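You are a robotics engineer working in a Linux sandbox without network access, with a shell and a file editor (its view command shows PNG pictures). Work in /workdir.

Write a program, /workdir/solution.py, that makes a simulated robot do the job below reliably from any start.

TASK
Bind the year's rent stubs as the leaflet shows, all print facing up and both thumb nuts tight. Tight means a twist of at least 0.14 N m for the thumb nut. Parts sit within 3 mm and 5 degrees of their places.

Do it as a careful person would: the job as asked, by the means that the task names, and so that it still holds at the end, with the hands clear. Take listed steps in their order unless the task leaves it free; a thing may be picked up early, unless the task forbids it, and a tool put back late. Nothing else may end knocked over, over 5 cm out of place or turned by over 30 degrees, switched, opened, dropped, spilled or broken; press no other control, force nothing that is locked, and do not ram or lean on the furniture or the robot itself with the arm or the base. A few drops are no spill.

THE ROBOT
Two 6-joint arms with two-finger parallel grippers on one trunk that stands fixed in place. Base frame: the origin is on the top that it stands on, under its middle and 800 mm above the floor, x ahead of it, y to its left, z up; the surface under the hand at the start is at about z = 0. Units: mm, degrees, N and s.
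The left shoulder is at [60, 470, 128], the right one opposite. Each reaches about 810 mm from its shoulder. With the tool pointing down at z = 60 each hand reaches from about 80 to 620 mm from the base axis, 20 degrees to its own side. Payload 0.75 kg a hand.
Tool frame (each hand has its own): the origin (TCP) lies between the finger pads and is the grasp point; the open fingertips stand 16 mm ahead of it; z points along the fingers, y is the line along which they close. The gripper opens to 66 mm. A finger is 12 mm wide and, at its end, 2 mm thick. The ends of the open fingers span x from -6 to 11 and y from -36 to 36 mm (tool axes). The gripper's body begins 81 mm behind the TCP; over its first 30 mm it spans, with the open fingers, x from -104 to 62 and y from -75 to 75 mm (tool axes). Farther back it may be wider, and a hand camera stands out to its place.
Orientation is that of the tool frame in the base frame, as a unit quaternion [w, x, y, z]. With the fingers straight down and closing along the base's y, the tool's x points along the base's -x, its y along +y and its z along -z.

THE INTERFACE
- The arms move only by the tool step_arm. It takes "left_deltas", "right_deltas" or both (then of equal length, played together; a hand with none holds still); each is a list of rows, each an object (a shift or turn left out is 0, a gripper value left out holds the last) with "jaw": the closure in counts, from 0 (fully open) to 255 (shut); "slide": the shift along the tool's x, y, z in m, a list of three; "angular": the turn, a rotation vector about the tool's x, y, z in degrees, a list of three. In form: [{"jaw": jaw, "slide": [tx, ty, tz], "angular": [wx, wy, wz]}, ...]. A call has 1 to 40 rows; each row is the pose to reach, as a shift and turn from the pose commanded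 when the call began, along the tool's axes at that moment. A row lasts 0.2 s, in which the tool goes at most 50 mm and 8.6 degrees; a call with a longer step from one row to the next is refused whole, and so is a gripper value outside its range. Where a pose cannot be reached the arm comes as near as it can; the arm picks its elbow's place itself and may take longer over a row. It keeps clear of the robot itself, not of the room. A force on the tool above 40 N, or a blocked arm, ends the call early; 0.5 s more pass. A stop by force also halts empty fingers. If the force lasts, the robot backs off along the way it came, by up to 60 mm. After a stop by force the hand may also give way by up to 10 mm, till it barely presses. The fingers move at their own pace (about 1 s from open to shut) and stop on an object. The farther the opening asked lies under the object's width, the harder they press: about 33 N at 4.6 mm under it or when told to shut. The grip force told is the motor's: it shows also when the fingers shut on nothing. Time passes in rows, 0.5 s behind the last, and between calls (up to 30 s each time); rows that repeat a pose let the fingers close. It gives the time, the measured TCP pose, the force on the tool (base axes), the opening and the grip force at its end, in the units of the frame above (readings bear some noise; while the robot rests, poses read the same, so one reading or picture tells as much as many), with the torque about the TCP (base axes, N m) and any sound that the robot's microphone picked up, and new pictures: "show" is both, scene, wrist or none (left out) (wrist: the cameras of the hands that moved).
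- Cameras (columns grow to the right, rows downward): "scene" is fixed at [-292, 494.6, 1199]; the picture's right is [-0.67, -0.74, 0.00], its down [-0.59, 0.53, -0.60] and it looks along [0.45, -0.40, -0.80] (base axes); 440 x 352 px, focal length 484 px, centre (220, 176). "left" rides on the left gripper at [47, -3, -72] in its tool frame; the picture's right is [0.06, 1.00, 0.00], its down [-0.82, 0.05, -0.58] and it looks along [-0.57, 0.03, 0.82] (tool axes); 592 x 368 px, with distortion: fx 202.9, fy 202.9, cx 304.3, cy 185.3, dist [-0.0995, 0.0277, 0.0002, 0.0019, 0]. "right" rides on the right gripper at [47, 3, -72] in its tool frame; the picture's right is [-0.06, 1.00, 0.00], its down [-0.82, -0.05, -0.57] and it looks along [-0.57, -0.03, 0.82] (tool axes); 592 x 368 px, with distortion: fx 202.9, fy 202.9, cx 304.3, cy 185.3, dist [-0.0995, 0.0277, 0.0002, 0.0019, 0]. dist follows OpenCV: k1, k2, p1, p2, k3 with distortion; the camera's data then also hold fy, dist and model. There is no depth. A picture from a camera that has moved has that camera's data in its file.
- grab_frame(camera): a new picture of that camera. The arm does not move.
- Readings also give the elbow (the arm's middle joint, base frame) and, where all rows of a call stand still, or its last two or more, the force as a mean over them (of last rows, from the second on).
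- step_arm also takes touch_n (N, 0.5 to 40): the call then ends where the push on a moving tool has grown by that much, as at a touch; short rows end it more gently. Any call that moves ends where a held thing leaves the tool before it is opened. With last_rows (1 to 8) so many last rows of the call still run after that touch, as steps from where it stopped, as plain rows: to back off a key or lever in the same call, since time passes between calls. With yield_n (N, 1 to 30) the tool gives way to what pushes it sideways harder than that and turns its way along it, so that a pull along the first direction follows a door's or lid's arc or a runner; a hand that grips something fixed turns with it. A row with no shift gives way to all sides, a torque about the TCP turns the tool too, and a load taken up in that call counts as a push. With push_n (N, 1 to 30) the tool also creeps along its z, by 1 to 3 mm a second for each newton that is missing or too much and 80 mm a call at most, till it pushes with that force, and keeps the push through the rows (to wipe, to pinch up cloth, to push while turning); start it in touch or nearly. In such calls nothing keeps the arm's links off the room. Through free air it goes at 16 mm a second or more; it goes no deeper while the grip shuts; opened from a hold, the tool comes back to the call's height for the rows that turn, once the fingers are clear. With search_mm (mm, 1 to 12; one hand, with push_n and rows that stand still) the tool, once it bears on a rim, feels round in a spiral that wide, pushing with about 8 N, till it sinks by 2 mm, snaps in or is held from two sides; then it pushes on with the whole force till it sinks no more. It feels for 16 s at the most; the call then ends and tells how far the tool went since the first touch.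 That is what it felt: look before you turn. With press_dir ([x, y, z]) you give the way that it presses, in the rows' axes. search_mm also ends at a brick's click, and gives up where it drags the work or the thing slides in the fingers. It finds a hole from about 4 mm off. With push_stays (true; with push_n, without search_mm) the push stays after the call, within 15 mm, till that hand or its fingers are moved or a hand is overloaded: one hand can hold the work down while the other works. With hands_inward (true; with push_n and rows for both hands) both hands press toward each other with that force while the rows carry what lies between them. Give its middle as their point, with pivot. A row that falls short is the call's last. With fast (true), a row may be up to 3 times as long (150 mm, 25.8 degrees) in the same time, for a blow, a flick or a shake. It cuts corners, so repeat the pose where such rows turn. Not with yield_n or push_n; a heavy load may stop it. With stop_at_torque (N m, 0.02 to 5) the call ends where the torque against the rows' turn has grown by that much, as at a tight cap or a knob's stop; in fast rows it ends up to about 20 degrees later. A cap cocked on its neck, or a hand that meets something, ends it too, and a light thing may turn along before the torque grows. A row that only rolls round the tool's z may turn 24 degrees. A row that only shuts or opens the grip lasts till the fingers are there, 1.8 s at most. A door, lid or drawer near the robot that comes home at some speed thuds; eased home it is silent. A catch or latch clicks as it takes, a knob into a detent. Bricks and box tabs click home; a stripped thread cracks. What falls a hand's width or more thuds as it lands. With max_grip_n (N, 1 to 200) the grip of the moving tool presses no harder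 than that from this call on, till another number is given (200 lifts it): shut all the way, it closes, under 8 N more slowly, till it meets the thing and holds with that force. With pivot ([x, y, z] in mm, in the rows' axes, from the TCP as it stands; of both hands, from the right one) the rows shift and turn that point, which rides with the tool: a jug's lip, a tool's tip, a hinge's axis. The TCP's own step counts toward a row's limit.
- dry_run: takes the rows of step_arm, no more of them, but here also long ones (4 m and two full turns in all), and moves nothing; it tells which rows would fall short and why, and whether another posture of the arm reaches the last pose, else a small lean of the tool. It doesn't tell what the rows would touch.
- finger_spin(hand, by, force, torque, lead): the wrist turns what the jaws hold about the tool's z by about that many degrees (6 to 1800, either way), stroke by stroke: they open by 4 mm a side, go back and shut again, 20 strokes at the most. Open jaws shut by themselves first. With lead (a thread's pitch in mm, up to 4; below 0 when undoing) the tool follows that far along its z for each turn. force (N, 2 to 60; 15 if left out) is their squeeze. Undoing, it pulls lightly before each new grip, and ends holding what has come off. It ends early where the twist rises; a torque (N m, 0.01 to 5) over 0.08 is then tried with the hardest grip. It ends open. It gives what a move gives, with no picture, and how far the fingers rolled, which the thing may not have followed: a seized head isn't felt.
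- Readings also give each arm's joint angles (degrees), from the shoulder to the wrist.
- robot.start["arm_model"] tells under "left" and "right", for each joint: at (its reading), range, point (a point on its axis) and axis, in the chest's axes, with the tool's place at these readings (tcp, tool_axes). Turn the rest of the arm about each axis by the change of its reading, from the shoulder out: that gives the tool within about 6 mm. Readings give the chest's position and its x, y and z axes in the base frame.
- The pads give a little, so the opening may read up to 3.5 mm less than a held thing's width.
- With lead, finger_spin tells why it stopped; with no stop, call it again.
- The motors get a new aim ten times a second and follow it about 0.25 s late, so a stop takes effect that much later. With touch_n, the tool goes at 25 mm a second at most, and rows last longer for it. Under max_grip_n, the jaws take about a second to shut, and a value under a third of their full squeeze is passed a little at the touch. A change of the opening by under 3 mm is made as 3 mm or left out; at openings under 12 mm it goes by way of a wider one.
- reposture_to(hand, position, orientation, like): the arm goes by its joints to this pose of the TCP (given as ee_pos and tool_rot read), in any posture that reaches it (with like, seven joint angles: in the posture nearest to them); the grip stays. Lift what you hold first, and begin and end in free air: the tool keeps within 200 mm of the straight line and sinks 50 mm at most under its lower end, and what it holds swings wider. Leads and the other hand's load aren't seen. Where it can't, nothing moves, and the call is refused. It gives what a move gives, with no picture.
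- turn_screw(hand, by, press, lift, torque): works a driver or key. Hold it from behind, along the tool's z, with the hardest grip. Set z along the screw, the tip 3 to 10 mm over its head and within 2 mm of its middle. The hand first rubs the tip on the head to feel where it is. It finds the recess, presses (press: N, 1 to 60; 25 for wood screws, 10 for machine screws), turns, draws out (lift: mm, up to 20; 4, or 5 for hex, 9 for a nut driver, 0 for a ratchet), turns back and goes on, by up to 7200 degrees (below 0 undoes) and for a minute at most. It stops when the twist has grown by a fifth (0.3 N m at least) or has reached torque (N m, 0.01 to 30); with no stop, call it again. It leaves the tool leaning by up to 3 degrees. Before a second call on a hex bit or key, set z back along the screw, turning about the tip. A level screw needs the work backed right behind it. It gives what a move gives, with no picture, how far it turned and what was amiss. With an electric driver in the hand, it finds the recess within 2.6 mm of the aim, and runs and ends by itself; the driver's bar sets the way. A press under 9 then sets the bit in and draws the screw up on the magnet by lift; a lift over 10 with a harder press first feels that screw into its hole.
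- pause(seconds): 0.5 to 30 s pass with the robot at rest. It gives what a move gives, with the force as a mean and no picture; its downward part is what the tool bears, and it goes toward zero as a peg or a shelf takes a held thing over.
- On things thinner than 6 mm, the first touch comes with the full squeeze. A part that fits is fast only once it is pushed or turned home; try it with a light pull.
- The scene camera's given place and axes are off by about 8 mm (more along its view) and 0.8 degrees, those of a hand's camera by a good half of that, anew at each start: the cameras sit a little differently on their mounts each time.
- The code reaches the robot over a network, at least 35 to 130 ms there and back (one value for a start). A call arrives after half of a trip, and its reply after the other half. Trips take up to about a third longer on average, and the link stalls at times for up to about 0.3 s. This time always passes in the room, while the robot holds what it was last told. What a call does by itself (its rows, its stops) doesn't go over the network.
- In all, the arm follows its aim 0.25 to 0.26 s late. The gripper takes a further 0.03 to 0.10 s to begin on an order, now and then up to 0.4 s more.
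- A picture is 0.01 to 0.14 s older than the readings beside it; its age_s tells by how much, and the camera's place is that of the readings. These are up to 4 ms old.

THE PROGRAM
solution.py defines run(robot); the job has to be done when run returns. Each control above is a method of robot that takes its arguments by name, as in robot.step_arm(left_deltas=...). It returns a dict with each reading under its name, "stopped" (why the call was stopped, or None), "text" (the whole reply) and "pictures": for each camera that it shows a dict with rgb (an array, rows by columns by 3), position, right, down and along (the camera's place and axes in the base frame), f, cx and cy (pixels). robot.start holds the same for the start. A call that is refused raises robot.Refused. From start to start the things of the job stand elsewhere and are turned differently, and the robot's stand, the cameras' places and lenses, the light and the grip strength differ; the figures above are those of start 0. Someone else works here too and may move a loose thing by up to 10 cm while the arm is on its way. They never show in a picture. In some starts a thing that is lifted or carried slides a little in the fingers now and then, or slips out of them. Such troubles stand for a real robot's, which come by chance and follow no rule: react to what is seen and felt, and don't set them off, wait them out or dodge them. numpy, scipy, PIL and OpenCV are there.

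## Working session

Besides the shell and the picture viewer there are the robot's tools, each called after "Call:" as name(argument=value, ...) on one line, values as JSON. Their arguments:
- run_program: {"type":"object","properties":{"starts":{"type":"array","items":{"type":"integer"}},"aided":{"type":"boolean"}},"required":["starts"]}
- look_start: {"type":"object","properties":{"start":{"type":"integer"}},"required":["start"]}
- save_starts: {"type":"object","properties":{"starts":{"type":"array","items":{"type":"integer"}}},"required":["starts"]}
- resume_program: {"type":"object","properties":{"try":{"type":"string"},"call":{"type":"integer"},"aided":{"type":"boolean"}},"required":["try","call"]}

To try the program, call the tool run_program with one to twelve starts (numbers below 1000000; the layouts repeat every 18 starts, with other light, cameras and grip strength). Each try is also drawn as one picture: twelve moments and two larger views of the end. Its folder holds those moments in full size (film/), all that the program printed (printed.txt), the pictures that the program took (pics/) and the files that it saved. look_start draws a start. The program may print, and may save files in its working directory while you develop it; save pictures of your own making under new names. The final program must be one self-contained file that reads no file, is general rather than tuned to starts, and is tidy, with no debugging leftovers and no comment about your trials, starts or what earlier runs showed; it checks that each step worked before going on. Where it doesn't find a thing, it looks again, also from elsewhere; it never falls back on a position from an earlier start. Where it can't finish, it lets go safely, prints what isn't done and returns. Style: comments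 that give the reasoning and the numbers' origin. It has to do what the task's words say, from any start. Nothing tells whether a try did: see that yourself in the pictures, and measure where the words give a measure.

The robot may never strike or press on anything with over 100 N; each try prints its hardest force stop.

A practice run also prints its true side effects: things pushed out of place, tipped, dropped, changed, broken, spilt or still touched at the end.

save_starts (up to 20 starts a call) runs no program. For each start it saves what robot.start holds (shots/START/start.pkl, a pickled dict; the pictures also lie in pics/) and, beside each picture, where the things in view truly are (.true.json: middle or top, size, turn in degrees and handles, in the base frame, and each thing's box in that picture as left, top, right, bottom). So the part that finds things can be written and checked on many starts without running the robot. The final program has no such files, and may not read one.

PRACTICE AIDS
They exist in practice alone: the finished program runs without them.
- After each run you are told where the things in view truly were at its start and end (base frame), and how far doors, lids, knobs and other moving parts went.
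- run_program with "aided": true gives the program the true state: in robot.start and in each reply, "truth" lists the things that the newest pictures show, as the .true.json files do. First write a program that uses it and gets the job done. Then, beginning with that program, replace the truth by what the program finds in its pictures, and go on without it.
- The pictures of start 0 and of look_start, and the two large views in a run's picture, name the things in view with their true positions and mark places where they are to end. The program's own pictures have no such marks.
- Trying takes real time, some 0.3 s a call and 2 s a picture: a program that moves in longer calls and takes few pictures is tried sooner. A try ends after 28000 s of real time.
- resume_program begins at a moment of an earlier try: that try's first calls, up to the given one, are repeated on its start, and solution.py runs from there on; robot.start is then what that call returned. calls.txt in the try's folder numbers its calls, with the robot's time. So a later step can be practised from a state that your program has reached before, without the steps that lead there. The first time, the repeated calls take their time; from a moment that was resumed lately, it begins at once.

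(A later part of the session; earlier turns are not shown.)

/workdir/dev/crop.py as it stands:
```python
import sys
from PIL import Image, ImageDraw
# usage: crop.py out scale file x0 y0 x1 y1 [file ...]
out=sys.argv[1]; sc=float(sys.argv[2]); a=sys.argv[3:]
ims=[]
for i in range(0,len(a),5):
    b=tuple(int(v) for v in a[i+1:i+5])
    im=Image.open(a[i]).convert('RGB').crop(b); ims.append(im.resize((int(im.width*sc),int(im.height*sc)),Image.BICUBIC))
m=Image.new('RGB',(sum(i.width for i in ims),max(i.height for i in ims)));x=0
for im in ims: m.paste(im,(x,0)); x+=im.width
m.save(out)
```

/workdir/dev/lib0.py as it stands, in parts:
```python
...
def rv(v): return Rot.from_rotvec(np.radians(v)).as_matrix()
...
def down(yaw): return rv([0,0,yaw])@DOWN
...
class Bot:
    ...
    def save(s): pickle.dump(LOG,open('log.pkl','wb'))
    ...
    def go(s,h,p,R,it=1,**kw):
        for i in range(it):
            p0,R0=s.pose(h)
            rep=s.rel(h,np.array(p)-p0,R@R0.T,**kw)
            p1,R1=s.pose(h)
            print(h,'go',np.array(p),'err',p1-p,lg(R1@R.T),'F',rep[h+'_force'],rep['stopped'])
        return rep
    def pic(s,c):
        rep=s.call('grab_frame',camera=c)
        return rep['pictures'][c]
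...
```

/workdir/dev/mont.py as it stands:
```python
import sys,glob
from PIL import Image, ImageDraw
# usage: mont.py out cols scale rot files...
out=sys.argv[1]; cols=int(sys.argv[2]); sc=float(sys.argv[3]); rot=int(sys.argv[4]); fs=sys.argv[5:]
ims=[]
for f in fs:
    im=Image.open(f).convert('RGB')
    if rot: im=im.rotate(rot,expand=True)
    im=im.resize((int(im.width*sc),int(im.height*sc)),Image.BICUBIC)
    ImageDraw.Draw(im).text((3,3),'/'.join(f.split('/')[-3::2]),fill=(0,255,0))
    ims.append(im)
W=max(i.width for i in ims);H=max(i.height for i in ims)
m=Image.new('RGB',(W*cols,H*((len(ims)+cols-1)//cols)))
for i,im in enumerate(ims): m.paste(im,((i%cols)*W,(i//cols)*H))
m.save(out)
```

View /workdir/pics/a.png

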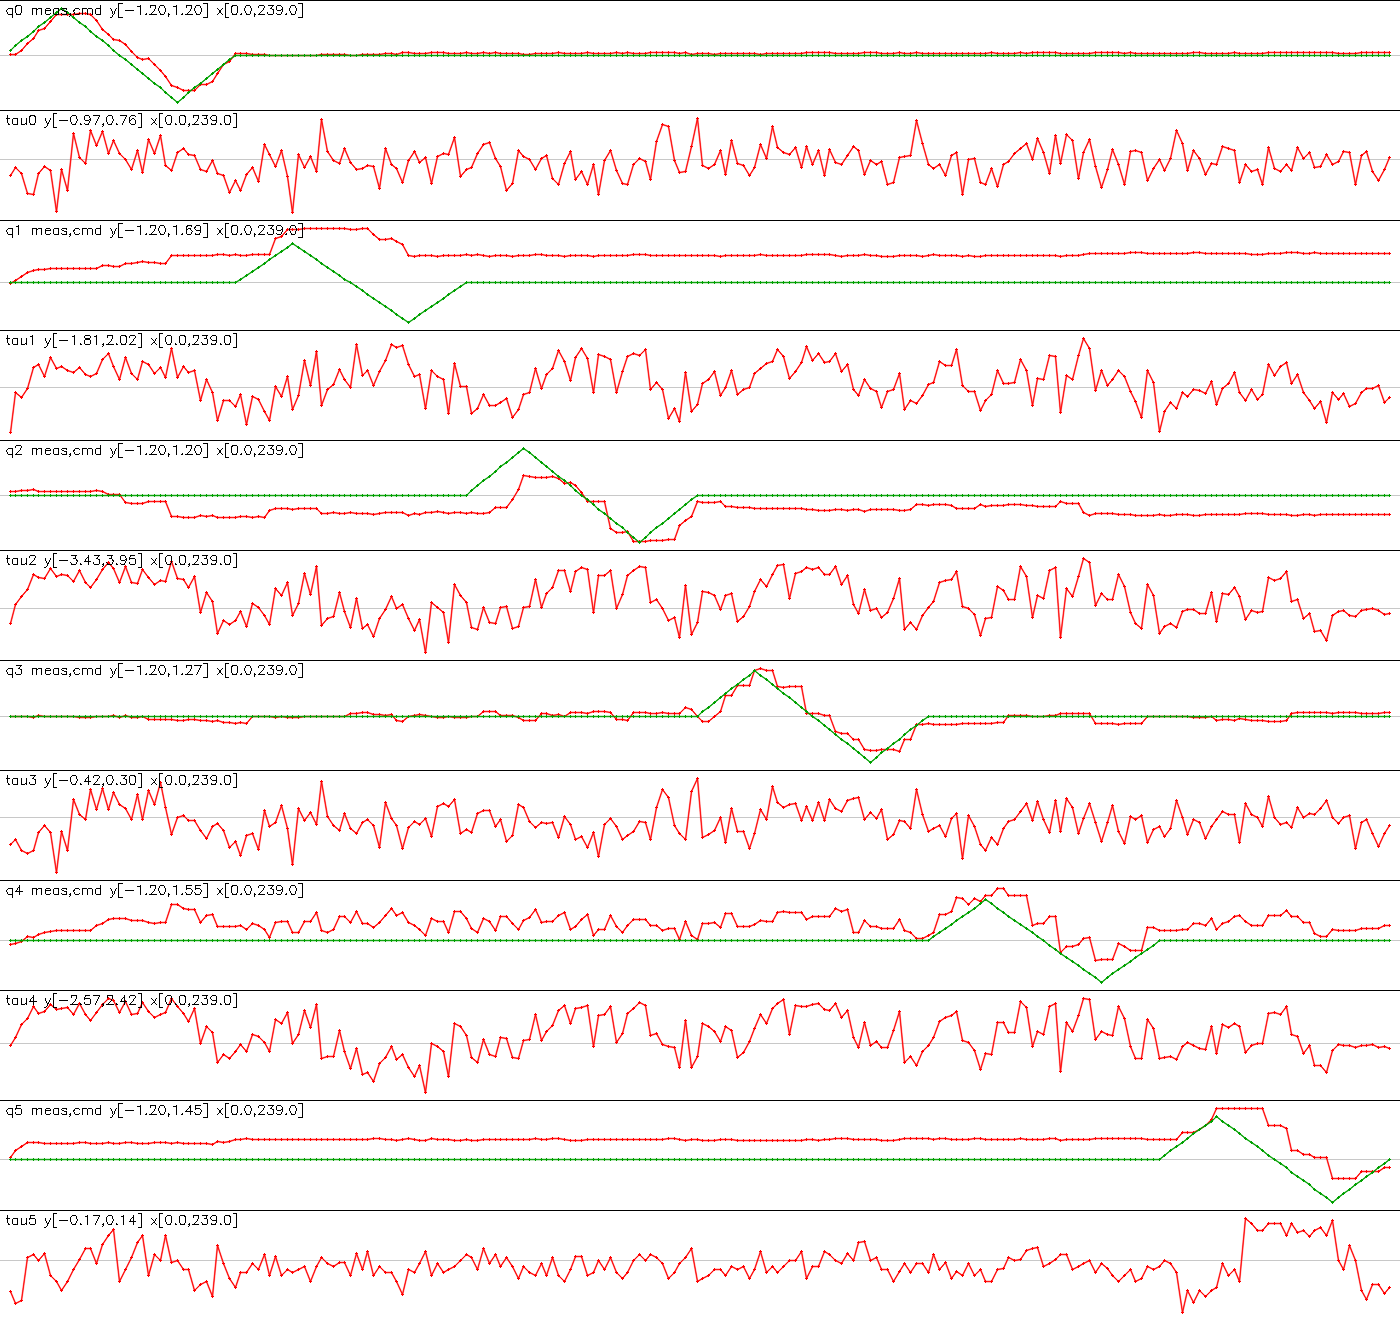

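```bash
cd /workdir; python3 -c "
import pickle
for i in range(18):
    d=pickle.load(open(f'shots/{i}/start.pkl','rb'))
    p=d['pictures']
    print(i,[(c,p[c]['rgb'].shape[:2],p[c]['f'],p[c]['cx'],p[c]['cy'],p[c].get('dist',[0])[0]) for c in ('left','scene')],d['left_ee_pos'],d['right_ee_pos'],d['left_tool_rot'],d['chest position'],d['arm_model']['left']['point'][1])
"
cat > dev/e4.py <<'EOF'
def run(robot):
    b=Bot(robot)
    T={}
    for t in robot.start['truth']: T.setdefault(t['name'],[]).append(t)
    back=T['binder back'][0]; B=np.array(back['centre'][:2]); byaw=back['yaw']
    rs=np.random.RandomState(1)
    for h,s in (('left',1),('right',-1)):
        o='right' if h=='left' else 'left'
        b.go(o,[250,-300*s,250],down(0))
        C=np.array(T['stub board' if s==1 else 'divider board'][0]['centre'][:2])
        def shot(xy,z,yaw,tilt=(0,0)):
            b.go(h,[xy[0],xy[1],z],rv([tilt[0],tilt[1],0])@down(yaw)); b.pic(h)
        shot(C,230,0); shot(C+[30,0],160,0); shot(C+[60,-40*s],120,0); shot(C+[0,-60*s],150,45*s)
        for dx,dy,z in ((0,0,150),(40,-60,100),(-40,60,100),(40,60,90),(-40,-60,80)):
            shot(C+[dx,dy*s],z,90*s)
        shot(C,150,135*s)
        shot(C,150,45*s); shot(C,150,-45*s); shot(C,150,-90*s); shot(C+[0,-60*s],100,-90*s)
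        for yaw,z in ((-90,150),(-45,150),(0,200),(0,130),(45,150),(90,200),(90,130),(135,150),(180,150)):
            shot(B,z,yaw*s)
        shot(B,150,90*s,(10,0)); shot(B,150,90*s,(0,10));shot(B,150,90*s,(-10,0))
        if h=='left':
            u=np.array([np.cos(np.radians(byaw)),np.sin(np.radians(byaw))]); v=np.array([-u[1],u[0]])
            P=B+16*v-40*u
            shot(P,130,byaw+90 if abs(byaw+90)<100 else byaw+90-360); 
            for z in (90,60,45): shot(P,z,byaw+90 if abs(byaw+90)<100 else byaw+90-360)
            shot(P,150,0)
    b.save()
EOF
cat dev/lib0.py dev/e4.py > solution.py
```

```text
0 [('left', (368, 592), 202.9, 304.3, 185.3, np.float64(-0.0995)), ('scene', (352, 440), 483.6, 220.0, 176.0, 0)] [338.9, 97.1, 261.6] [320.3, -147.8, 256.4] [-0.008, 0.004, 1.0, 0.011] [-0.0, 0.0, 128.0] [60.0, 470.0, 0.0]
1 [('left', (368, 592), 202.9, 304.3, 185.3, np.float64(-0.0995)), ('scene', (352, 440), 483.6, 220.0, 176.0, 0)] [327.0, 133.4, 223.2] [319.7, -150.4, 269.1] [-0.007, 0.003, 1.0, 0.01] [0.1, 0.1, 127.9] [60.0, 470.0, 0.0]
2 [('left', (368, 592), 202.9, 304.3, 185.3, np.float64(-0.0995)), ('scene', (352, 440), 410.5, 220.0, 176.0, 0)] [319.1, 151.0, 224.0] [324.7, -135.2, 223.7] [-0.007, 0.003, 1.0, 0.009] [-0.0, 0.1, 127.9] [60.0, 470.0, 0.0]
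3 [('left', (368, 592), 202.9, 304.3, 185.3, np.float64(-0.0995)), ('scene', (352, 440), 483.6, 220.0, 176.0, 0)] [348.4, 231.1, 224.5] [341.9, -81.0, 222.2] [-0.008, 0.001, 1.0, 0.007] [-0.1, 0.0, 127.9] [60.0, 470.0, 0.0]
4 [('left', (368, 592), 202.9, 304.3, 185.3, np.float64(-0.0995)), ('scene', (352, 440), 483.6, 220.0, 176.0, 0)] [300.2, 188.1, 266.0] [338.2, -96.2, 222.8] [-0.007, 0.002, 1.0, 0.009] [0.1, -0.0, 128.1] [60.0, 470.0, 0.0]
5 [('left', (368, 592), 202.9, 304.3, 185.3, np.float64(-0.0995)), ('scene', (352, 440), 483.6, 220.0, 176.0, 0)] [311.1, 166.8, 223.8] [276.4, -77.0, 269.1] [-0.008, 0.003, 1.0, 0.01] [-0.2, 0.1, 128.0] [60.0, 470.0, 0.0]
6 [('left', (368, 592), 202.9, 304.3, 185.3, np.float64(-0.0995)), ('scene', (352, 440), 483.6, 220.0, 176.0, 0)] [422.6, 311.1, 223.7] [342.9, -73.7, 222.2] [-0.01, 0.002, 1.0, 0.005] [0.1, 0.0, 127.8] [60.0, 470.0, 0.0]
7 [('left', (368, 592), 202.9, 304.3, 185.3, np.float64(-0.0995)), ('scene', (352, 440), 483.6, 220.0, 176.0, 0)] [281.3, 65.5, 275.6] [361.4, -208.0, 223.7] [-0.006, 0.003, 1.0, 0.01] [0.1, 0.1, 128.2] [60.0, 470.0, 0.0]
8 [('left', (368, 592), 202.9, 304.3, 185.3, np.float64(-0.0995)), ('scene', (352, 440), 424.5, 220.0, 176.0, 0)] [333.4, 115.8, 223.8] [311.7, -164.5, 224.0] [-0.006, 0.003, 1.0, 0.009] [-0.0, -0.1, 128.1] [60.0, 470.0, 0.0]
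9 [('left', (368, 592), 202.9, 304.3, 185.3, np.float64(-0.0995)), ('scene', (352, 440), 483.6, 220.0, 176.0, 0)] [326.8, 133.3, 260.5] [323.3, -138.4, 223.5] [-0.007, 0.003, 1.0, 0.009] [-0.0, 0.2, 128.1] [60.0, 470.0, 0.0]
10 [('left', (368, 592), 202.9, 304.3, 185.3, np.float64(-0.0995)), ('scene', (352, 440), 483.6, 220.0, 176.0, 0)] [345.6, 67.5, 221.6] [286.0, -208.3, 304.9] [-0.007, 0.004, 1.0, 0.01] [-0.0, 0.1, 128.0] [60.0, 470.0, 0.0]
11 [('left', (368, 592), 202.9, 304.3, 185.3, np.float64(-0.0995)), ('scene', (352, 440), 483.6, 220.0, 176.0, 0)] [319.7, 151.5, 269.5] [267.7, -105.6, 274.5] [-0.008, 0.002, 1.0, 0.009] [-0.0, -0.0, 128.0] [60.0, 470.0, 0.0]
12 [('left', (368, 592), 202.9, 304.3, 185.3, np.float64(-0.0995)), ('scene', (352, 440), 369.2, 220.0, 176.0, 0)] [339.0, 98.5, 223.1] [309.1, -171.6, 267.6] [-0.007, 0.003, 1.0, 0.009] [-0.0, 0.0, 127.9] [60.0, 470.0, 0.0]
13 [('left', (368, 592), 202.9, 304.3, 185.3, np.float64(-0.0995)), ('scene', (352, 440), 483.6, 220.0, 176.0, 0)] [280.6, 69.5, 266.5] [322.8, -142.3, 272.6] [-0.005, 0.004, 1.0, 0.01] [-0.0, 0.0, 128.1] [60.0, 470.0, 0.0]
14 [('left', (368, 592), 202.9, 304.3, 185.3, np.float64(-0.0995)), ('scene', (352, 440), 483.6, 220.0, 176.0, 0)] [315.1, 159.4, 246.1] [323.5, -138.9, 223.4] [-0.008, 0.002, 1.0, 0.01] [0.0, 0.0, 128.0] [60.0, 470.0, 0.0]
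15 [('left', (368, 592), 202.9, 304.3, 185.3, np.float64(-0.0995)), ('scene', (352, 440), 483.6, 220.0, 176.0, 0)] [333.2, 114.6, 222.0] [361.0, -209.4, 223.5] [-0.006, 0.002, 1.0, 0.009] [-0.1, 0.0, 127.8] [60.0, 470.0, 0.0]
16 [('left', (368, 592), 202.9, 304.3, 185.3, np.float64(-0.0995)), ('scene', (352, 440), 483.6, 220.0, 176.0, 0)] [324.4, 139.7, 222.9] [324.2, -136.6, 222.5] [-0.007, 0.002, 1.0, 0.008] [-0.1, 0.1, 128.1] [60.0, 470.0, 0.0]
17 [('left', (368, 592), 202.9, 304.3, 185.3, np.float64(-0.0995)), ('scene', (352, 440), 483.6, 220.0, 176.0, 0)] [358.9, 214.0, 224.3] [325.9, -133.1, 223.1] [-0.009, 0.002, 1.0, 0.007] [0.0, 0.1, 128.0] [60.0, 470.0, 0.0]
```

Call:
run_program(starts=[0,10,16], aided=true)

```text
start 0: the program ran to its end; ended at 103 s after 116 calls; force stops 0; side effects: none; picture: runs/006_start0/film.png
truly, at the start (base frame, mm): binder back middle [264.0, -3.0, 37.0], turned -99.0 degrees; stub block middle [391.0, 313.0, 14.0], turned -89.0 degrees; divider middle [358.0, -339.0, 16.0], turned -96.0 degrees; stub block middle [309.0, 176.0, 14.0], turned -89.0 degrees; divider middle [290.0, -195.0, 16.0], turned -96.0 degrees; stub block middle [392.0, 177.0, 14.0], turned -89.0 degrees; divider middle [373.0, -204.0, 16.0], turned -96.0 degrees; stub block middle [308.0, 312.0, 14.0], turned -89.0 degrees; divider middle [276.0, -330.0, 16.0], turned -96.0 degrees; binder cover middle [208.0, -181.0, 17.0], turned -96.0 degrees; clamp bar middle [225.0, 312.0, 17.0], turned -89.0 degrees; thumb nut middle [223.0, 225.0, 15.0], turned 172.0 degrees; thumb nut middle [226.0, 157.0, 15.0], turned -89.0 degrees; divider board middle [283.0, -260.0, 8.0], turned -96.0 degrees; stub board middle [308.0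, 242.0, 8.0], turned -89.0 degrees; binder leaflet middle [631.0, -6.0, 268.0], turned -89.0 degrees
truly, at the end (base frame, mm): binder back middle [264.0, -3.0, 37.0], turned -99.0 degrees; stub block middle [391.0, 313.0, 14.0], turned -89.0 degrees; divider middle [358.0, -339.0, 16.0], turned -96.0 degrees; stub block middle [309.0, 176.0, 14.0], turned -89.0 degrees; divider middle [290.0, -195.0, 16.0], turned -96.0 degrees; stub block middle [392.0, 177.0, 14.0], turned -89.0 degrees; divider middle [373.0, -204.0, 16.0], turned -96.0 degrees; stub block middle [308.0, 312.0, 14.0], turned -89.0 degrees; divider middle [276.0, -330.0, 16.0], turned -96.0 degrees; binder cover middle [208.0, -181.0, 17.0], turned -96.0 degrees; clamp bar middle [225.0, 312.0, 17.0], turned -89.0 degrees; thumb nut middle [223.0, 225.0, 15.0], turned 172.0 degrees; thumb nut middle [226.0, 157.0, 15.0], turned -89.0 degrees; stub board middle [308.0, 242.0, 8.0], turned -89.0 degrees; divider board middle [283.0, -260.0, 8.0], turned -96.0 degrees; leaflet riser middle [612.0, -6.0, 68.0], turned -89.0 degrees
truly, parts that move: punch waste drawer slides from 0 (shut) to 120 (open) mm: 0 at the start, 0 to 0 on the way, 0 at the end; postage label printer print button slides from 0 (shut) to 2 (open) mm: -0 at the start, -0 to -0 on the way, -0 at the end
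0 250] err [-6.  -2.1  5.4] [-2.06 -1.03  0.8 ] F [2.8, -2.6, 3.2] None
right go [ 283. -260.  230.] err [-4.8 -6.3 -2.8] [0.   0.46 0.11] F [-3.8, -4.2, -3.8] None
right go [ 313. -260.  160.] err [1.8 7.6 7.2] [ 0.46 -0.46 -0.46] F [0.7, 1.7, 3.2] None
right go [ 343. -220.  120.] err [-0.5 -6.5 -4.5] [-0.46  0.57 -0.11] F [-5.5, -4.8, -2.0] None
right go [ 283. -200.  150.] err [ 3.7  5.1 -2.6] [ 0.02 -0.26  0.69] F [5.2, 6.0, 0.6] None
right go [ 283. -260.  150.] err [-1.   1.3  1.7] [-0.08 -0.08  0.49] F [5.4, 5.8, 0.8] None
right go [ 323. -200.  100.] err [-1.9 -8.1 -2.3] [-0.32  0.16 -0.65] F [-4.3, -5.8, -0.9] None
right go [ 243. -320.  100.] err [3.5 7.7 0.2] [ 0.41 -0.24 -0.32] F [4.0, 4.5, -0.2] None
right go [ 323. -320.   90.] err [-6.3 -4.2  0.2] [0.32 0.32 0.08] F [-5.4, -2.6, -1.4] None
right go [ 243. -200.   80.] err [ 2.5 -2.7 -0.6] [-0.24  0.08  0.32] F [-3.3, -5.1, 0.2] None
right go [ 283. -260.  150.] err [ -2.7   6.4 -12. ] [-0.52  0.65  6.59] F [0.8, -0.6, -4.8] None
right go [ 283. -260.  150.] err [-1.4 -1.   1.2] [-0.02  0.26 -2.9 ] F [-1.0, 0.8, -3.9] None
right go [ 283. -260.  150.] err [ 0.3 -0.5  1.5] [ 0.19 -0.17  0.03] F [-0.6, 0.0, -2.5] None
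right go [ 283. -260.  150.] err [ 0.6 -0.6  1.5] [ 0.16 -0.32 -0.32] F [-0.5, -1.4, -1.9] None
right go [ 283. -200.  100.] err [-1.  -2.6  2.7] [ 0.16 -0.32  0.4 ] F [-3.8, -5.3, -1.5] None
right go [264.  -3. 150.] err [ 1.6  3.4 -1.9] [-0.32 -0.32  0.32] F [-4.8, -11.9, -4.0] None
right go [264.  -3. 150.] err [ 0.2  4.5 -5.9] [-0.34  0.23  0.54] F [3.7, 10.3, 1.5] None
right go [264.  -3. 200.] err [-1.3 -2.1 -3.4] [-0.8   0.34 -0.11] F [-1.3, -3.3, -4.9] None
right go [264.  -3. 130.] err [1.4 2.  5.2] [ 0.46 -0.23 -0.34] F [4.5, 11.3, 0.8] None
right go [264.  -3. 150.] err [ 0.2 -2.5 -7.3] [-0.68  0.16  0.08] F [-0.9, -0.9, -4.0] None
right go [264.  -3. 200.] err [ 0.3 -2.  10.1] [ 0.89 -0.41 -0.16] F [-3.4, -9.6, -4.4] None
right go [264.  -3. 130.] err [2.  3.3 5.8] [ 1.05 -0.41 -0.16] F [0.9, 3.0, 1.8] None
right go [264.  -3. 150.] err [  0.1  -0.4 -12.4] [ 0.11  0.04 28.74] F [-1.7, -7.6, -2.7] None
right go [264.  -3. 150.] err [ -0.1  -0.2 -11.3] [-0.    0.37 73.74] F [-3.8, -12.1, -3.7] None
right go [264.  -3. 150.] err [ 1.1  1.9 -8.3] [-0.59  0.26 -2.99] F [5.4, 11.1, 1.1] None
right go [264.  -3. 150.] err [-1.1 -2.8  7.7] [ 0.8  -0.59 -0.15] F [-5.5, -11.2, -3.6] None
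right go [264.  -3. 150.] err [-0.2  0.   0.5] [0.51 0.76 0.34] F [-6.1, -14.3, -4.8] None

start 10: the program crashed; ended at 52 s after 64 calls; force stops 0; side effects: none; picture: runs/006_start10/film.png
truly, at the start (base frame, mm): binder back middle [333.0, -50.0, 37.0], turned -88.0 degrees; stub block middle [352.0, 281.0, 14.0], turned -83.0 degrees; divider middle [431.0, -364.0, 16.0], turned -84.0 degrees; stub block middle [285.0, 136.0, 14.0], turned -83.0 degrees; divider middle [335.0, -237.0, 16.0], turned -84.0 degrees; stub block middle [368.0, 146.0, 14.0], turned -83.0 degrees; divider middle [417.0, -229.0, 16.0], turned -84.0 degrees; stub block middle [269.0, 271.0, 14.0], turned -83.0 degrees; divider middle [348.0, -373.0, 16.0], turned -84.0 degrees; binder cover middle [252.0, -241.0, 17.0], turned -84.0 degrees; clamp bar middle [187.0, 261.0, 17.0], turned -83.0 degrees; thumb nut middle [225.0, 173.0, 15.0], turned -113.0 degrees; thumb nut middle [205.0, 107.0, 15.0], turned -83.0 degrees; stub board middle [278.0, 202.0, 8.0], turned -83.0 degrees; binder leaflet middle [616.0, 19.0, 268.0], turned -85.0 degrees; leaflet riser middle [597.0, 18.0, 68.0], turned -85.0 degrees
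truly, at the end (base frame, mm): binder back middle [333.0, -50.0, 37.0], turned -88.0 degrees; stub block middle [352.0, 281.0, 14.0], turned -83.0 degrees; divider middle [431.0, -364.0, 16.0], turned -84.0 degrees; stub block middle [285.0, 136.0, 14.0], turned -83.0 degrees; divider middle [335.0, -237.0, 16.0], turned -84.0 degrees; stub block middle [368.0, 146.0, 14.0], turned -83.0 degrees; divider middle [417.0, -229.0, 16.0], turned -84.0 degrees; stub block middle [269.0, 271.0, 14.0], turned -83.0 degrees; divider middle [348.0, -373.0, 16.0], turned -84.0 degrees; binder cover middle [252.0, -241.0, 17.0], turned -84.0 degrees; clamp bar middle [187.0, 261.0, 17.0], turned -83.0 degrees; thumb nut middle [225.0, 173.0, 15.0], turned -113.0 degrees; thumb nut middle [205.0, 107.0, 15.0], turned -83.0 degrees; divider board middle [341.0, -302.0, 8.0], turned -84.0 degrees; stub board middle [278.0, 202.0, 8.0], turned -83.0 degrees; punch waste drawer middle [486.0, 450.0, 12.0], slid to 0.0 (shut 0.0, open 120.0)
truly, parts that move: punch waste drawer slides from 0 (shut) to 120 (open) mm: 0 at the start, 0 to 0 on the way, 0 at the end
6  0.02  2.03] F [0.0, 0.0, -3.5] None
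left go [278. 202. 150.] err [1.3 2.4 2.8] [-0.13 -0.32  0.48] F [0.3, -1.1, -1.7] None
left go [278. 202. 150.] err [0.3 0.2 3.1] [-0.4  -0.4   0.08] F [-1.7, 3.4, -2.2] None
left go [278. 142. 100.] err [-1.1  2.6  0.8] [ 0.    0.   -0.65] F [-3.3, 6.0, -0.9] None
left go [333. -50. 150.] err [-4.3 22.1 -5.4] [-0.08 -0.24  0.16] F [1.3, -2.2, 0.7] None
left go [333. -50. 150.] err [ -4.4  21.8 -15.3] [  0.59   0.51 -41.43] F [4.9, -8.4, 1.1] None
left go [333. -50. 200.] err [ -5.6  22.8 -57.7] [  0.38   0.63 -82.3 ] F [-0.9, 1.7, -0.2] None
left go [333. -50. 130.] err [-5.3 20.8 15.3] [ -0.12  -0.37 -70.46] F [-1.9, 4.0, 0.7] None
left go [333. -50. 150.] err [-6.1 20.8 -6.7] [  -0.     -0.   -100.28] F [-2.0, 3.8, -0.4] None
left go [333. -50. 200.] err [ -6.6  20.7 -55.2] [   0.21   -0.21 -141.44] F [-1.1, 2.2, 0.9] None
left go [333. -50. 130.] err [-6.4 19.5 14.1] [  -0.     -0.41 -129.73] F [-0.3, 1.3, 1.6] None
left go [333. -50. 150.] err [ -6.3  18.2 -19. ] [   0.01    0.84 -150.63] F [4.0, -7.0, 0.2] None
left go [333. -50. 150.] err [ -6.8  18.3 -18.6] [  0.3   -0.75 141.46] F [4.9, -9.2, -1.4] None
left go [333. -50. 150.] err [-7.4 19.6 -4.5] [  -4.95   10.2  -121.1 ] F [-0.6, 3.4, 1.1] None
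left go [333. -50. 150.] err [ -7.   17.8 -13.4] [  -9.34   -5.99 -119.06] F [2.3, -4.6, -1.2] None
left go [333. -50. 150.] err [-12.4  16.8  -3.7] [   6.35   -9.43 -103.54] F [-1.9, 2.7, 0.7] None
left go [347.59  -9.47 130.  ] err [  0.61   2.47 -14.1 ] [ 0.56  0.81 -0.05] F [9.9, -15.6, 1.0] None
left go [347.59  -9.47  90.  ] err [2.01 1.67 0.2 ] [0.22 0.35 0.41] F [9.6, -14.2, -0.1] None
left go [347.59  -9.47  60.  ] err [ 3.21 -1.43  9.3 ] [-0.9  -0.7   0.52] F [4.5, -7.0, 1.4] None
left go [347.59  -9.47  45.  ] err [ 1.21 -2.33  7.1 ] [-0.68 -0.58  0.18] F [1.4, -0.5, 2.0] None
left go [347.59  -9.47 150.  ] err [-2.19  2.87 -3.8 ] [0.57 0.23 0.  ] F [-7.4, 13.0, -3.9] None
left go [250 300 250] err [ 0.6 -3.4  0.9] [-0.23 -0.11 -0.46] F [2.2, -3.1, 2.7] None
Traceback (most recent call last):
  File "solution.py", line 83, in run
    C=np.array(T['stub board' if s==1 else 'divider board'][0]['centre'][:2])
               ~^^^^^^^^^^^^^^^^^^^^^^^^^^^^^^^^^^^^^^^^^^^
KeyError: 'divider board'

start 16: the program ran to its end; ended at 95 s after 116 calls; force stops 0; side effects: none; picture: runs/006_start16/film.png
truly, at the start (base frame, mm): binder back middle [328.0, 12.0, 37.0], turned -89.0 degrees; stub block middle [378.0, 320.0, 14.0], turned -86.0 degrees; divider middle [424.0, -304.0, 16.0], turned -84.0 degrees; stub block middle [305.0, 178.0, 14.0], turned -86.0 degrees; divider middle [327.0, -177.0, 16.0], turned -84.0 degrees; stub block middle [387.0, 184.0, 14.0], turned -86.0 degrees; divider middle [410.0, -169.0, 16.0], turned -84.0 degrees; stub block middle [295.0, 314.0, 14.0], turned -86.0 degrees; divider middle [341.0, -313.0, 16.0], turned -84.0 degrees; binder cover middle [244.0, -181.0, 17.0], turned -84.0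 degrees; clamp bar middle [212.0, 308.0, 17.0], turned -86.0 degrees; thumb nut middle [219.0, 208.0, 15.0], turned -86.0 degrees; thumb nut middle [223.0, 153.0, 15.0], turned -86.0 degrees; divider board middle [334.0, -242.0, 8.0], turned -84.0 degrees; stub board middle [300.0, 244.0, 8.0], turned -86.0 degrees; binder leaflet middle [626.0, 22.0, 268.0], turned -82.0 degrees
truly, at the end (base frame, mm): binder back middle [328.0, 12.0, 37.0], turned -89.0 degrees; stub block middle [378.0, 320.0, 14.0], turned -86.0 degrees; divider middle [424.0, -304.0, 16.0], turned -84.0 degrees; stub block middle [305.0, 178.0, 14.0], turned -86.0 degrees; divider middle [327.0, -177.0, 16.0], turned -84.0 degrees; stub block middle [387.0, 184.0, 14.0], turned -86.0 degrees; divider middle [410.0, -169.0, 16.0], turned -84.0 degrees; stub block middle [295.0, 314.0, 14.0], turned -86.0 degrees; divider middle [341.0, -313.0, 16.0], turned -84.0 degrees; binder cover middle [244.0, -181.0, 17.0], turned -84.0 degrees; clamp bar middle [212.0, 308.0, 17.0], turned -86.0 degrees; stub board middle [300.0, 244.0, 8.0], turned -86.0 degrees; leaflet riser middle [607.0, 20.0, 68.0], turned -82.0 degrees; divider board middle [334.0, -242.0, 8.0], turned -84.0 degrees; binder leaflet middle [626.0, 22.0, 268.0], turned -82.0 degrees; punch waste drawer middle [519.0, 483.0, 12.0], slid to 0.0 (shut 0.0, open 120.0)
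truly, parts that move: punch waste drawer slides from 0 (shut) to 120 (open) mm: 0 at the start, 0 to 0 on the way, 0 at the end; top left bench drawer slides from 0 (shut) to 450 (open) mm: 0 at the start, 0 to 0 on the way, 0 at the end; postage label printer print button slides from 0 (shut) to 2 (open) mm: -0 at the start, -0 to -0 on the way, -0 at the end; label roll lid turns from 0 (shut) to 100 (open) degrees: -0 at the start, -0 to -0 on the way, -0 at the end
00 250] err [1.4 0.8 7. ] [-1.38 -0.69 -0.11] F [3.4, -4.3, 2.7] None
right go [ 334. -242.  230.] err [-4.3 -1.8 -0.5] [-0.23  0.34  0.  ] F [-5.8, -4.0, -3.5] None
right go [ 364. -242.  160.] err [4.4 2.3 5.4] [ 0.57 -0.69  0.  ] F [-0.2, 1.2, 2.3] None
right go [ 394. -202.  120.] err [-3.6 -5.2 -4.8] [-0.69  0.69  0.  ] F [-6.4, -4.9, -1.5] None
right go [ 334. -182.  150.] err [ 5.6  3.9 -4.6] [-0.11  0.04  0.44] F [6.4, 6.3, -0.6] None
right go [ 334. -242.  150.] err [-2.8  2.3  1.6] [0.   0.   0.32] F [6.0, 5.5, 1.0] None
right go [ 374. -182.  100.] err [-1.3 -7.3  3.5] [ 0.08 -0.08 -0.81] F [-5.3, -5.4, -1.7] None
right go [ 294. -302.  100.] err [ 3.5  6.  -0.6] [ 0.24 -0.08 -0.32] F [4.7, 4.6, 1.5] None
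right go [ 374. -302.   90.] err [-5.1 -1.1 -0.5] [ 0.24 -0.08  0.08] F [-6.5, -2.0, -1.7] None
right go [ 294. -182.   80.] err [ 1.6 -3.1  0.2] [-0.16 -0.32  0.49] F [-4.2, -5.6, -0.4] None
right go [ 334. -242.  150.] err [-1.   1.2 -7.3] [-0.82  0.78  0.65] F [0.6, -0.1, -3.6] None
right go [ 334. -242.  150.] err [0.4 1.5 1. ] [ 0.15  0.06 -1.31] F [1.1, 1.4, -1.0] None
right go [ 334. -242.  150.] err [0.7 0.8 1.2] [0.21 0.09 0.39] F [2.6, 2.3, -1.2] None
right go [ 334. -242.  150.] err [ 1.  -0.1  1.6] [-0.   -0.16 -0.16] F [2.4, 1.6, -0.5] None
right go [ 334. -182.  100.] err [-0.9 -4.3  3.9] [-0.16 -0.32  0.32] F [-4.3, -4.4, -0.8] None
right go [328.  12. 150.] err [ 2.3  1.8 -0.4] [-0.   -0.32  0.32] F [-6.1, -12.5, -3.8] None
right go [328.  12. 150.] err [ 1.4  1.9 -8.1] [-0.75  0.31  0.03] F [4.7, 8.4, 1.0] None
right go [328.  12. 200.] err [ -1.8  -2.6 -11.3] [ 0.46 -0.23 14.82] F [-2.8, -5.9, -0.6] None
right go [328.  12. 130.] err [  0.4   1.6 -11.8] [-0.8   0.46  0.11] F [8.9, 15.9, 2.3] None
right go [328.  12. 150.] err [-1.2 -1.6  2.9] [ 0.04  0.11 -0.03] F [-3.3, -6.2, -3.7] None
right go [328.  12. 200.] err [-1.2 -2.5 -7.4] [ 0.81 -0.65 15.11] F [-1.7, -3.4, 0.7] None
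right go [328.  12. 130.] err [  0.7   1.3 -10.9] [-0.81  0.49 -0.08] F [8.1, 13.3, 2.4] None
right go [328.  12. 150.] err [ -1.1  -1.1 -18.9] [-0.82  0.78 20.92] F [-0.7, -0.2, -3.8] None
right go [328.  12. 150.] err [ -1.1  -0.9 -18. ] [-0.48  0.97 65.92] F [-1.0, -0.9, -4.2] None
right go [328.  12. 150.] err [0.9 1.1 4. ] [ 0.39 -0.25 -0.84] F [7.3, 13.3, 2.4] None
right go [328.  12. 150.] err [-0.5 -1.4  8.1] [ 1.9  -1.16  0.32] F [-0.7, -0.9, -1.1] None
right go [328.  12. 150.] err [ 0.5 -4.  10. ] [10.95  8.65  0.06] F [-2.2, -3.8, 0.4] None
```

```bash
cd /workdir; ls runs; ls runs/006_start0/pics | grep png | tr '\n' ' '
```

```text
002_start1
003_start0
004_start0
005_start0
006_start0
006_start10
006_start16
000_left.png 000_right.png 000_scene.png 003_left.png 006_left.png 008_left.png 010_left.png 013_left.png 015_left.png 017_left.png 019_left.png 022_left.png 024_left.png 026_left.png 029_left.png 032_left.png 034_left.png 036_left.png 039_left.png 041_left.png 043_left.png 046_left.png 048_left.png 050_left.png 052_left.png 055_left.png 057_left.png 059_left.png 061_left.png 064_left.png 066_left.png 068_left.png 070_left.png 072_left.png 076_right.png 078_right.png 080_right.png 083_right.png 085_right.png 087_right.png 090_right.png 092_right.png 094_right.png 097_right.png 099_right.png 102_right.png 104_right.png 106_right.png 109_right.png 111_right.png 113_right.png 116_right.png 118_right.png 120_right.png 123_right.png 125_right.png 127_right.png 129_right.png 131_right.png 134_right.png 
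```

```bash
cd /workdir; R=runs/006_start0/pics; python3 dev/mont.py pics/a.png 2 1.3 0 $R/066_left.png $R/068_left.png $R/070_left.png runs/006_start16/pics/$(ls runs/006_start16/pics | grep left.png | tail -2 | head -1)
```

```text
(no output)
```

View /workdir/pics/a.png

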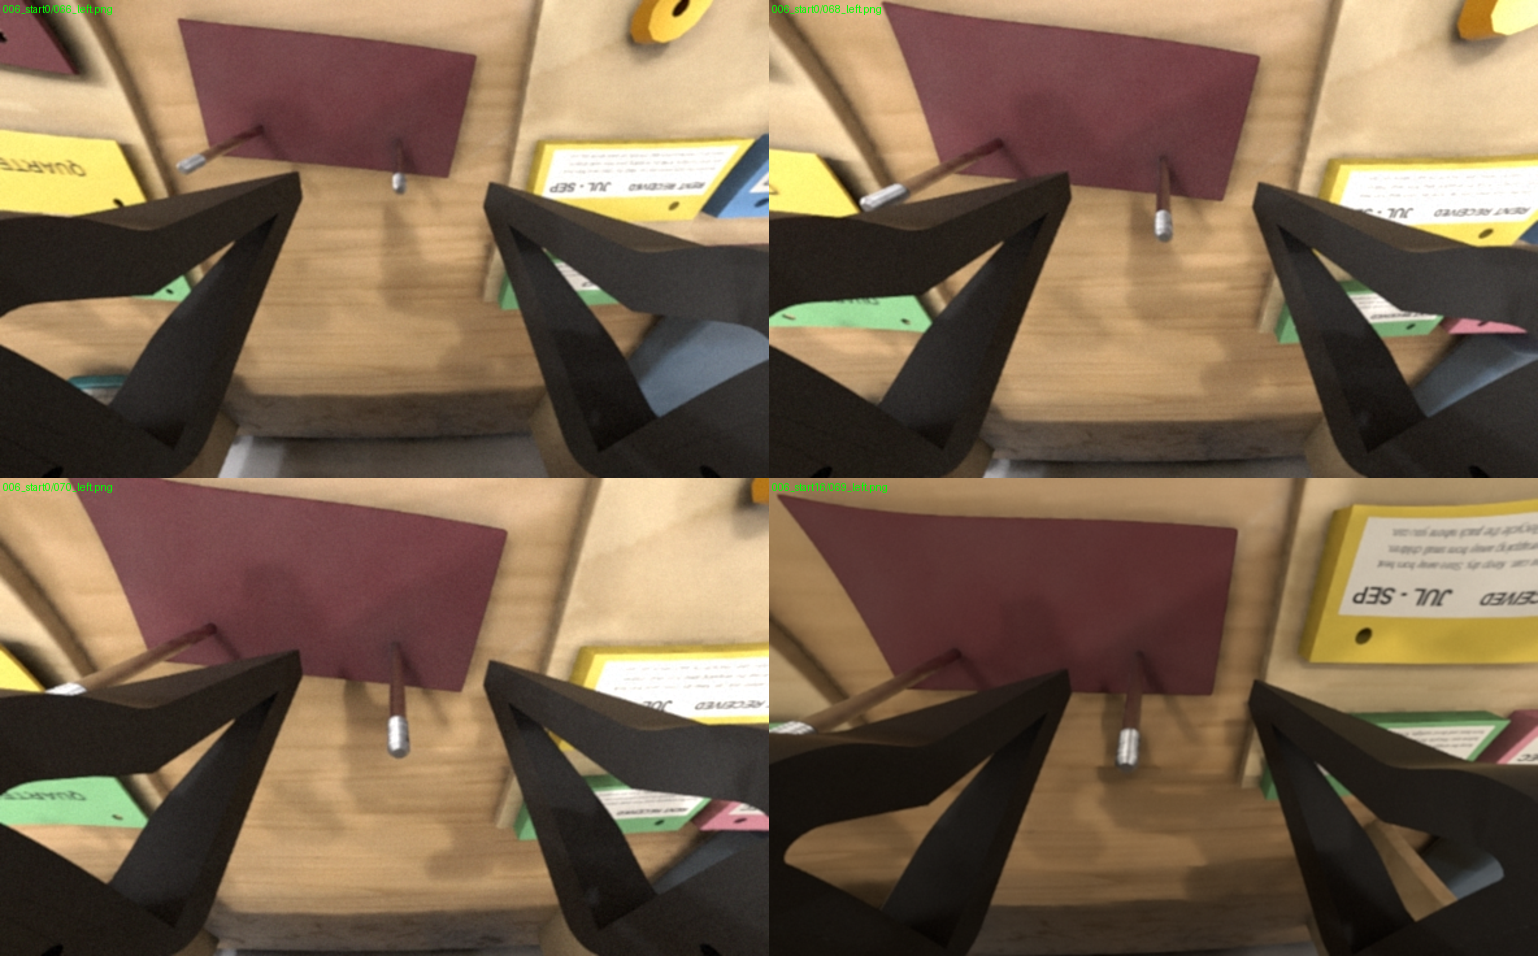

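```bash
cd /workdir; R=runs/006_start0/pics; python3 dev/crop.py pics/a.png 10 $R/070_left.png 285 160 330 230 runs/006_start16/pics/069_left.png 255 170 300 240 $R/068_left.png 60 125 120 175
```

```text
(no output)
```

View /workdir/pics/a.png

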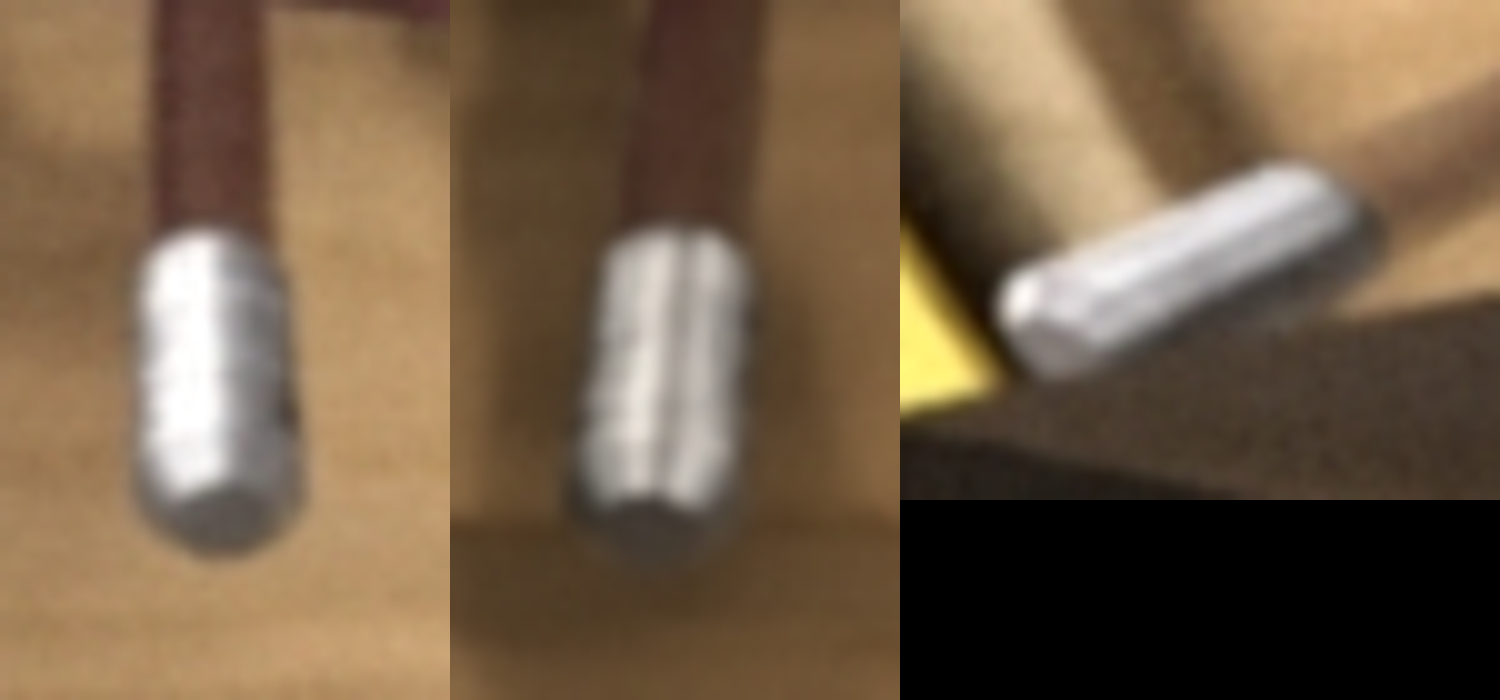

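```bash
cd /workdir; cat > dev/t.py <<'EOF'
import pickle, numpy as np, cv2
# chroma histograms for the hand cameras of all starts
tiles=[]
for i in range(18):
    d=pickle.load(open(f'shots/{i}/start.pkl','rb'))
    for c in ('left','right'):
        im=cv2.GaussianBlur(d['pictures'][c]['rgb'],(0,0),1.0)[:170].reshape(-1,3).astype(float)+1
        im=im[im.max(1)>45]
        a=np.log(im[:,0]/im[:,1]); b=np.log(im[:,2]/im[:,1])
        H=np.histogram2d(-b,a,bins=(240,170),range=((-0.7,1.7),(-0.7,1.0)))[0]
        t=np.clip(np.log1p(H)*50,0,255).astype(np.uint8); t=cv2.applyColorMap(t,cv2.COLORMAP_INFERNO)
        cv2.line(t,(70,0),(70,240),(80,80,80)); cv2.line(t,(0,70),(170,70),(80,80,80)); cv2.putText(t,f'{i}{c[0]}',(2,12),0,0.4,(255,255,255))
        tiles.append(t)
cv2.imwrite('pics/a.png',np.vstack([np.hstack(tiles[k*9:k*9+9]) for k in range(4)]))
EOF
python3 dev/t.py; python3 dev/mont.py pics/b.png 4 0.65 180 $(for i in 3 4 5 6 7 8 9 10 11 12 13 14 15 16 17 2; do echo shots/$i/pics/000_left.png; done)
```

```text
(no output)
```

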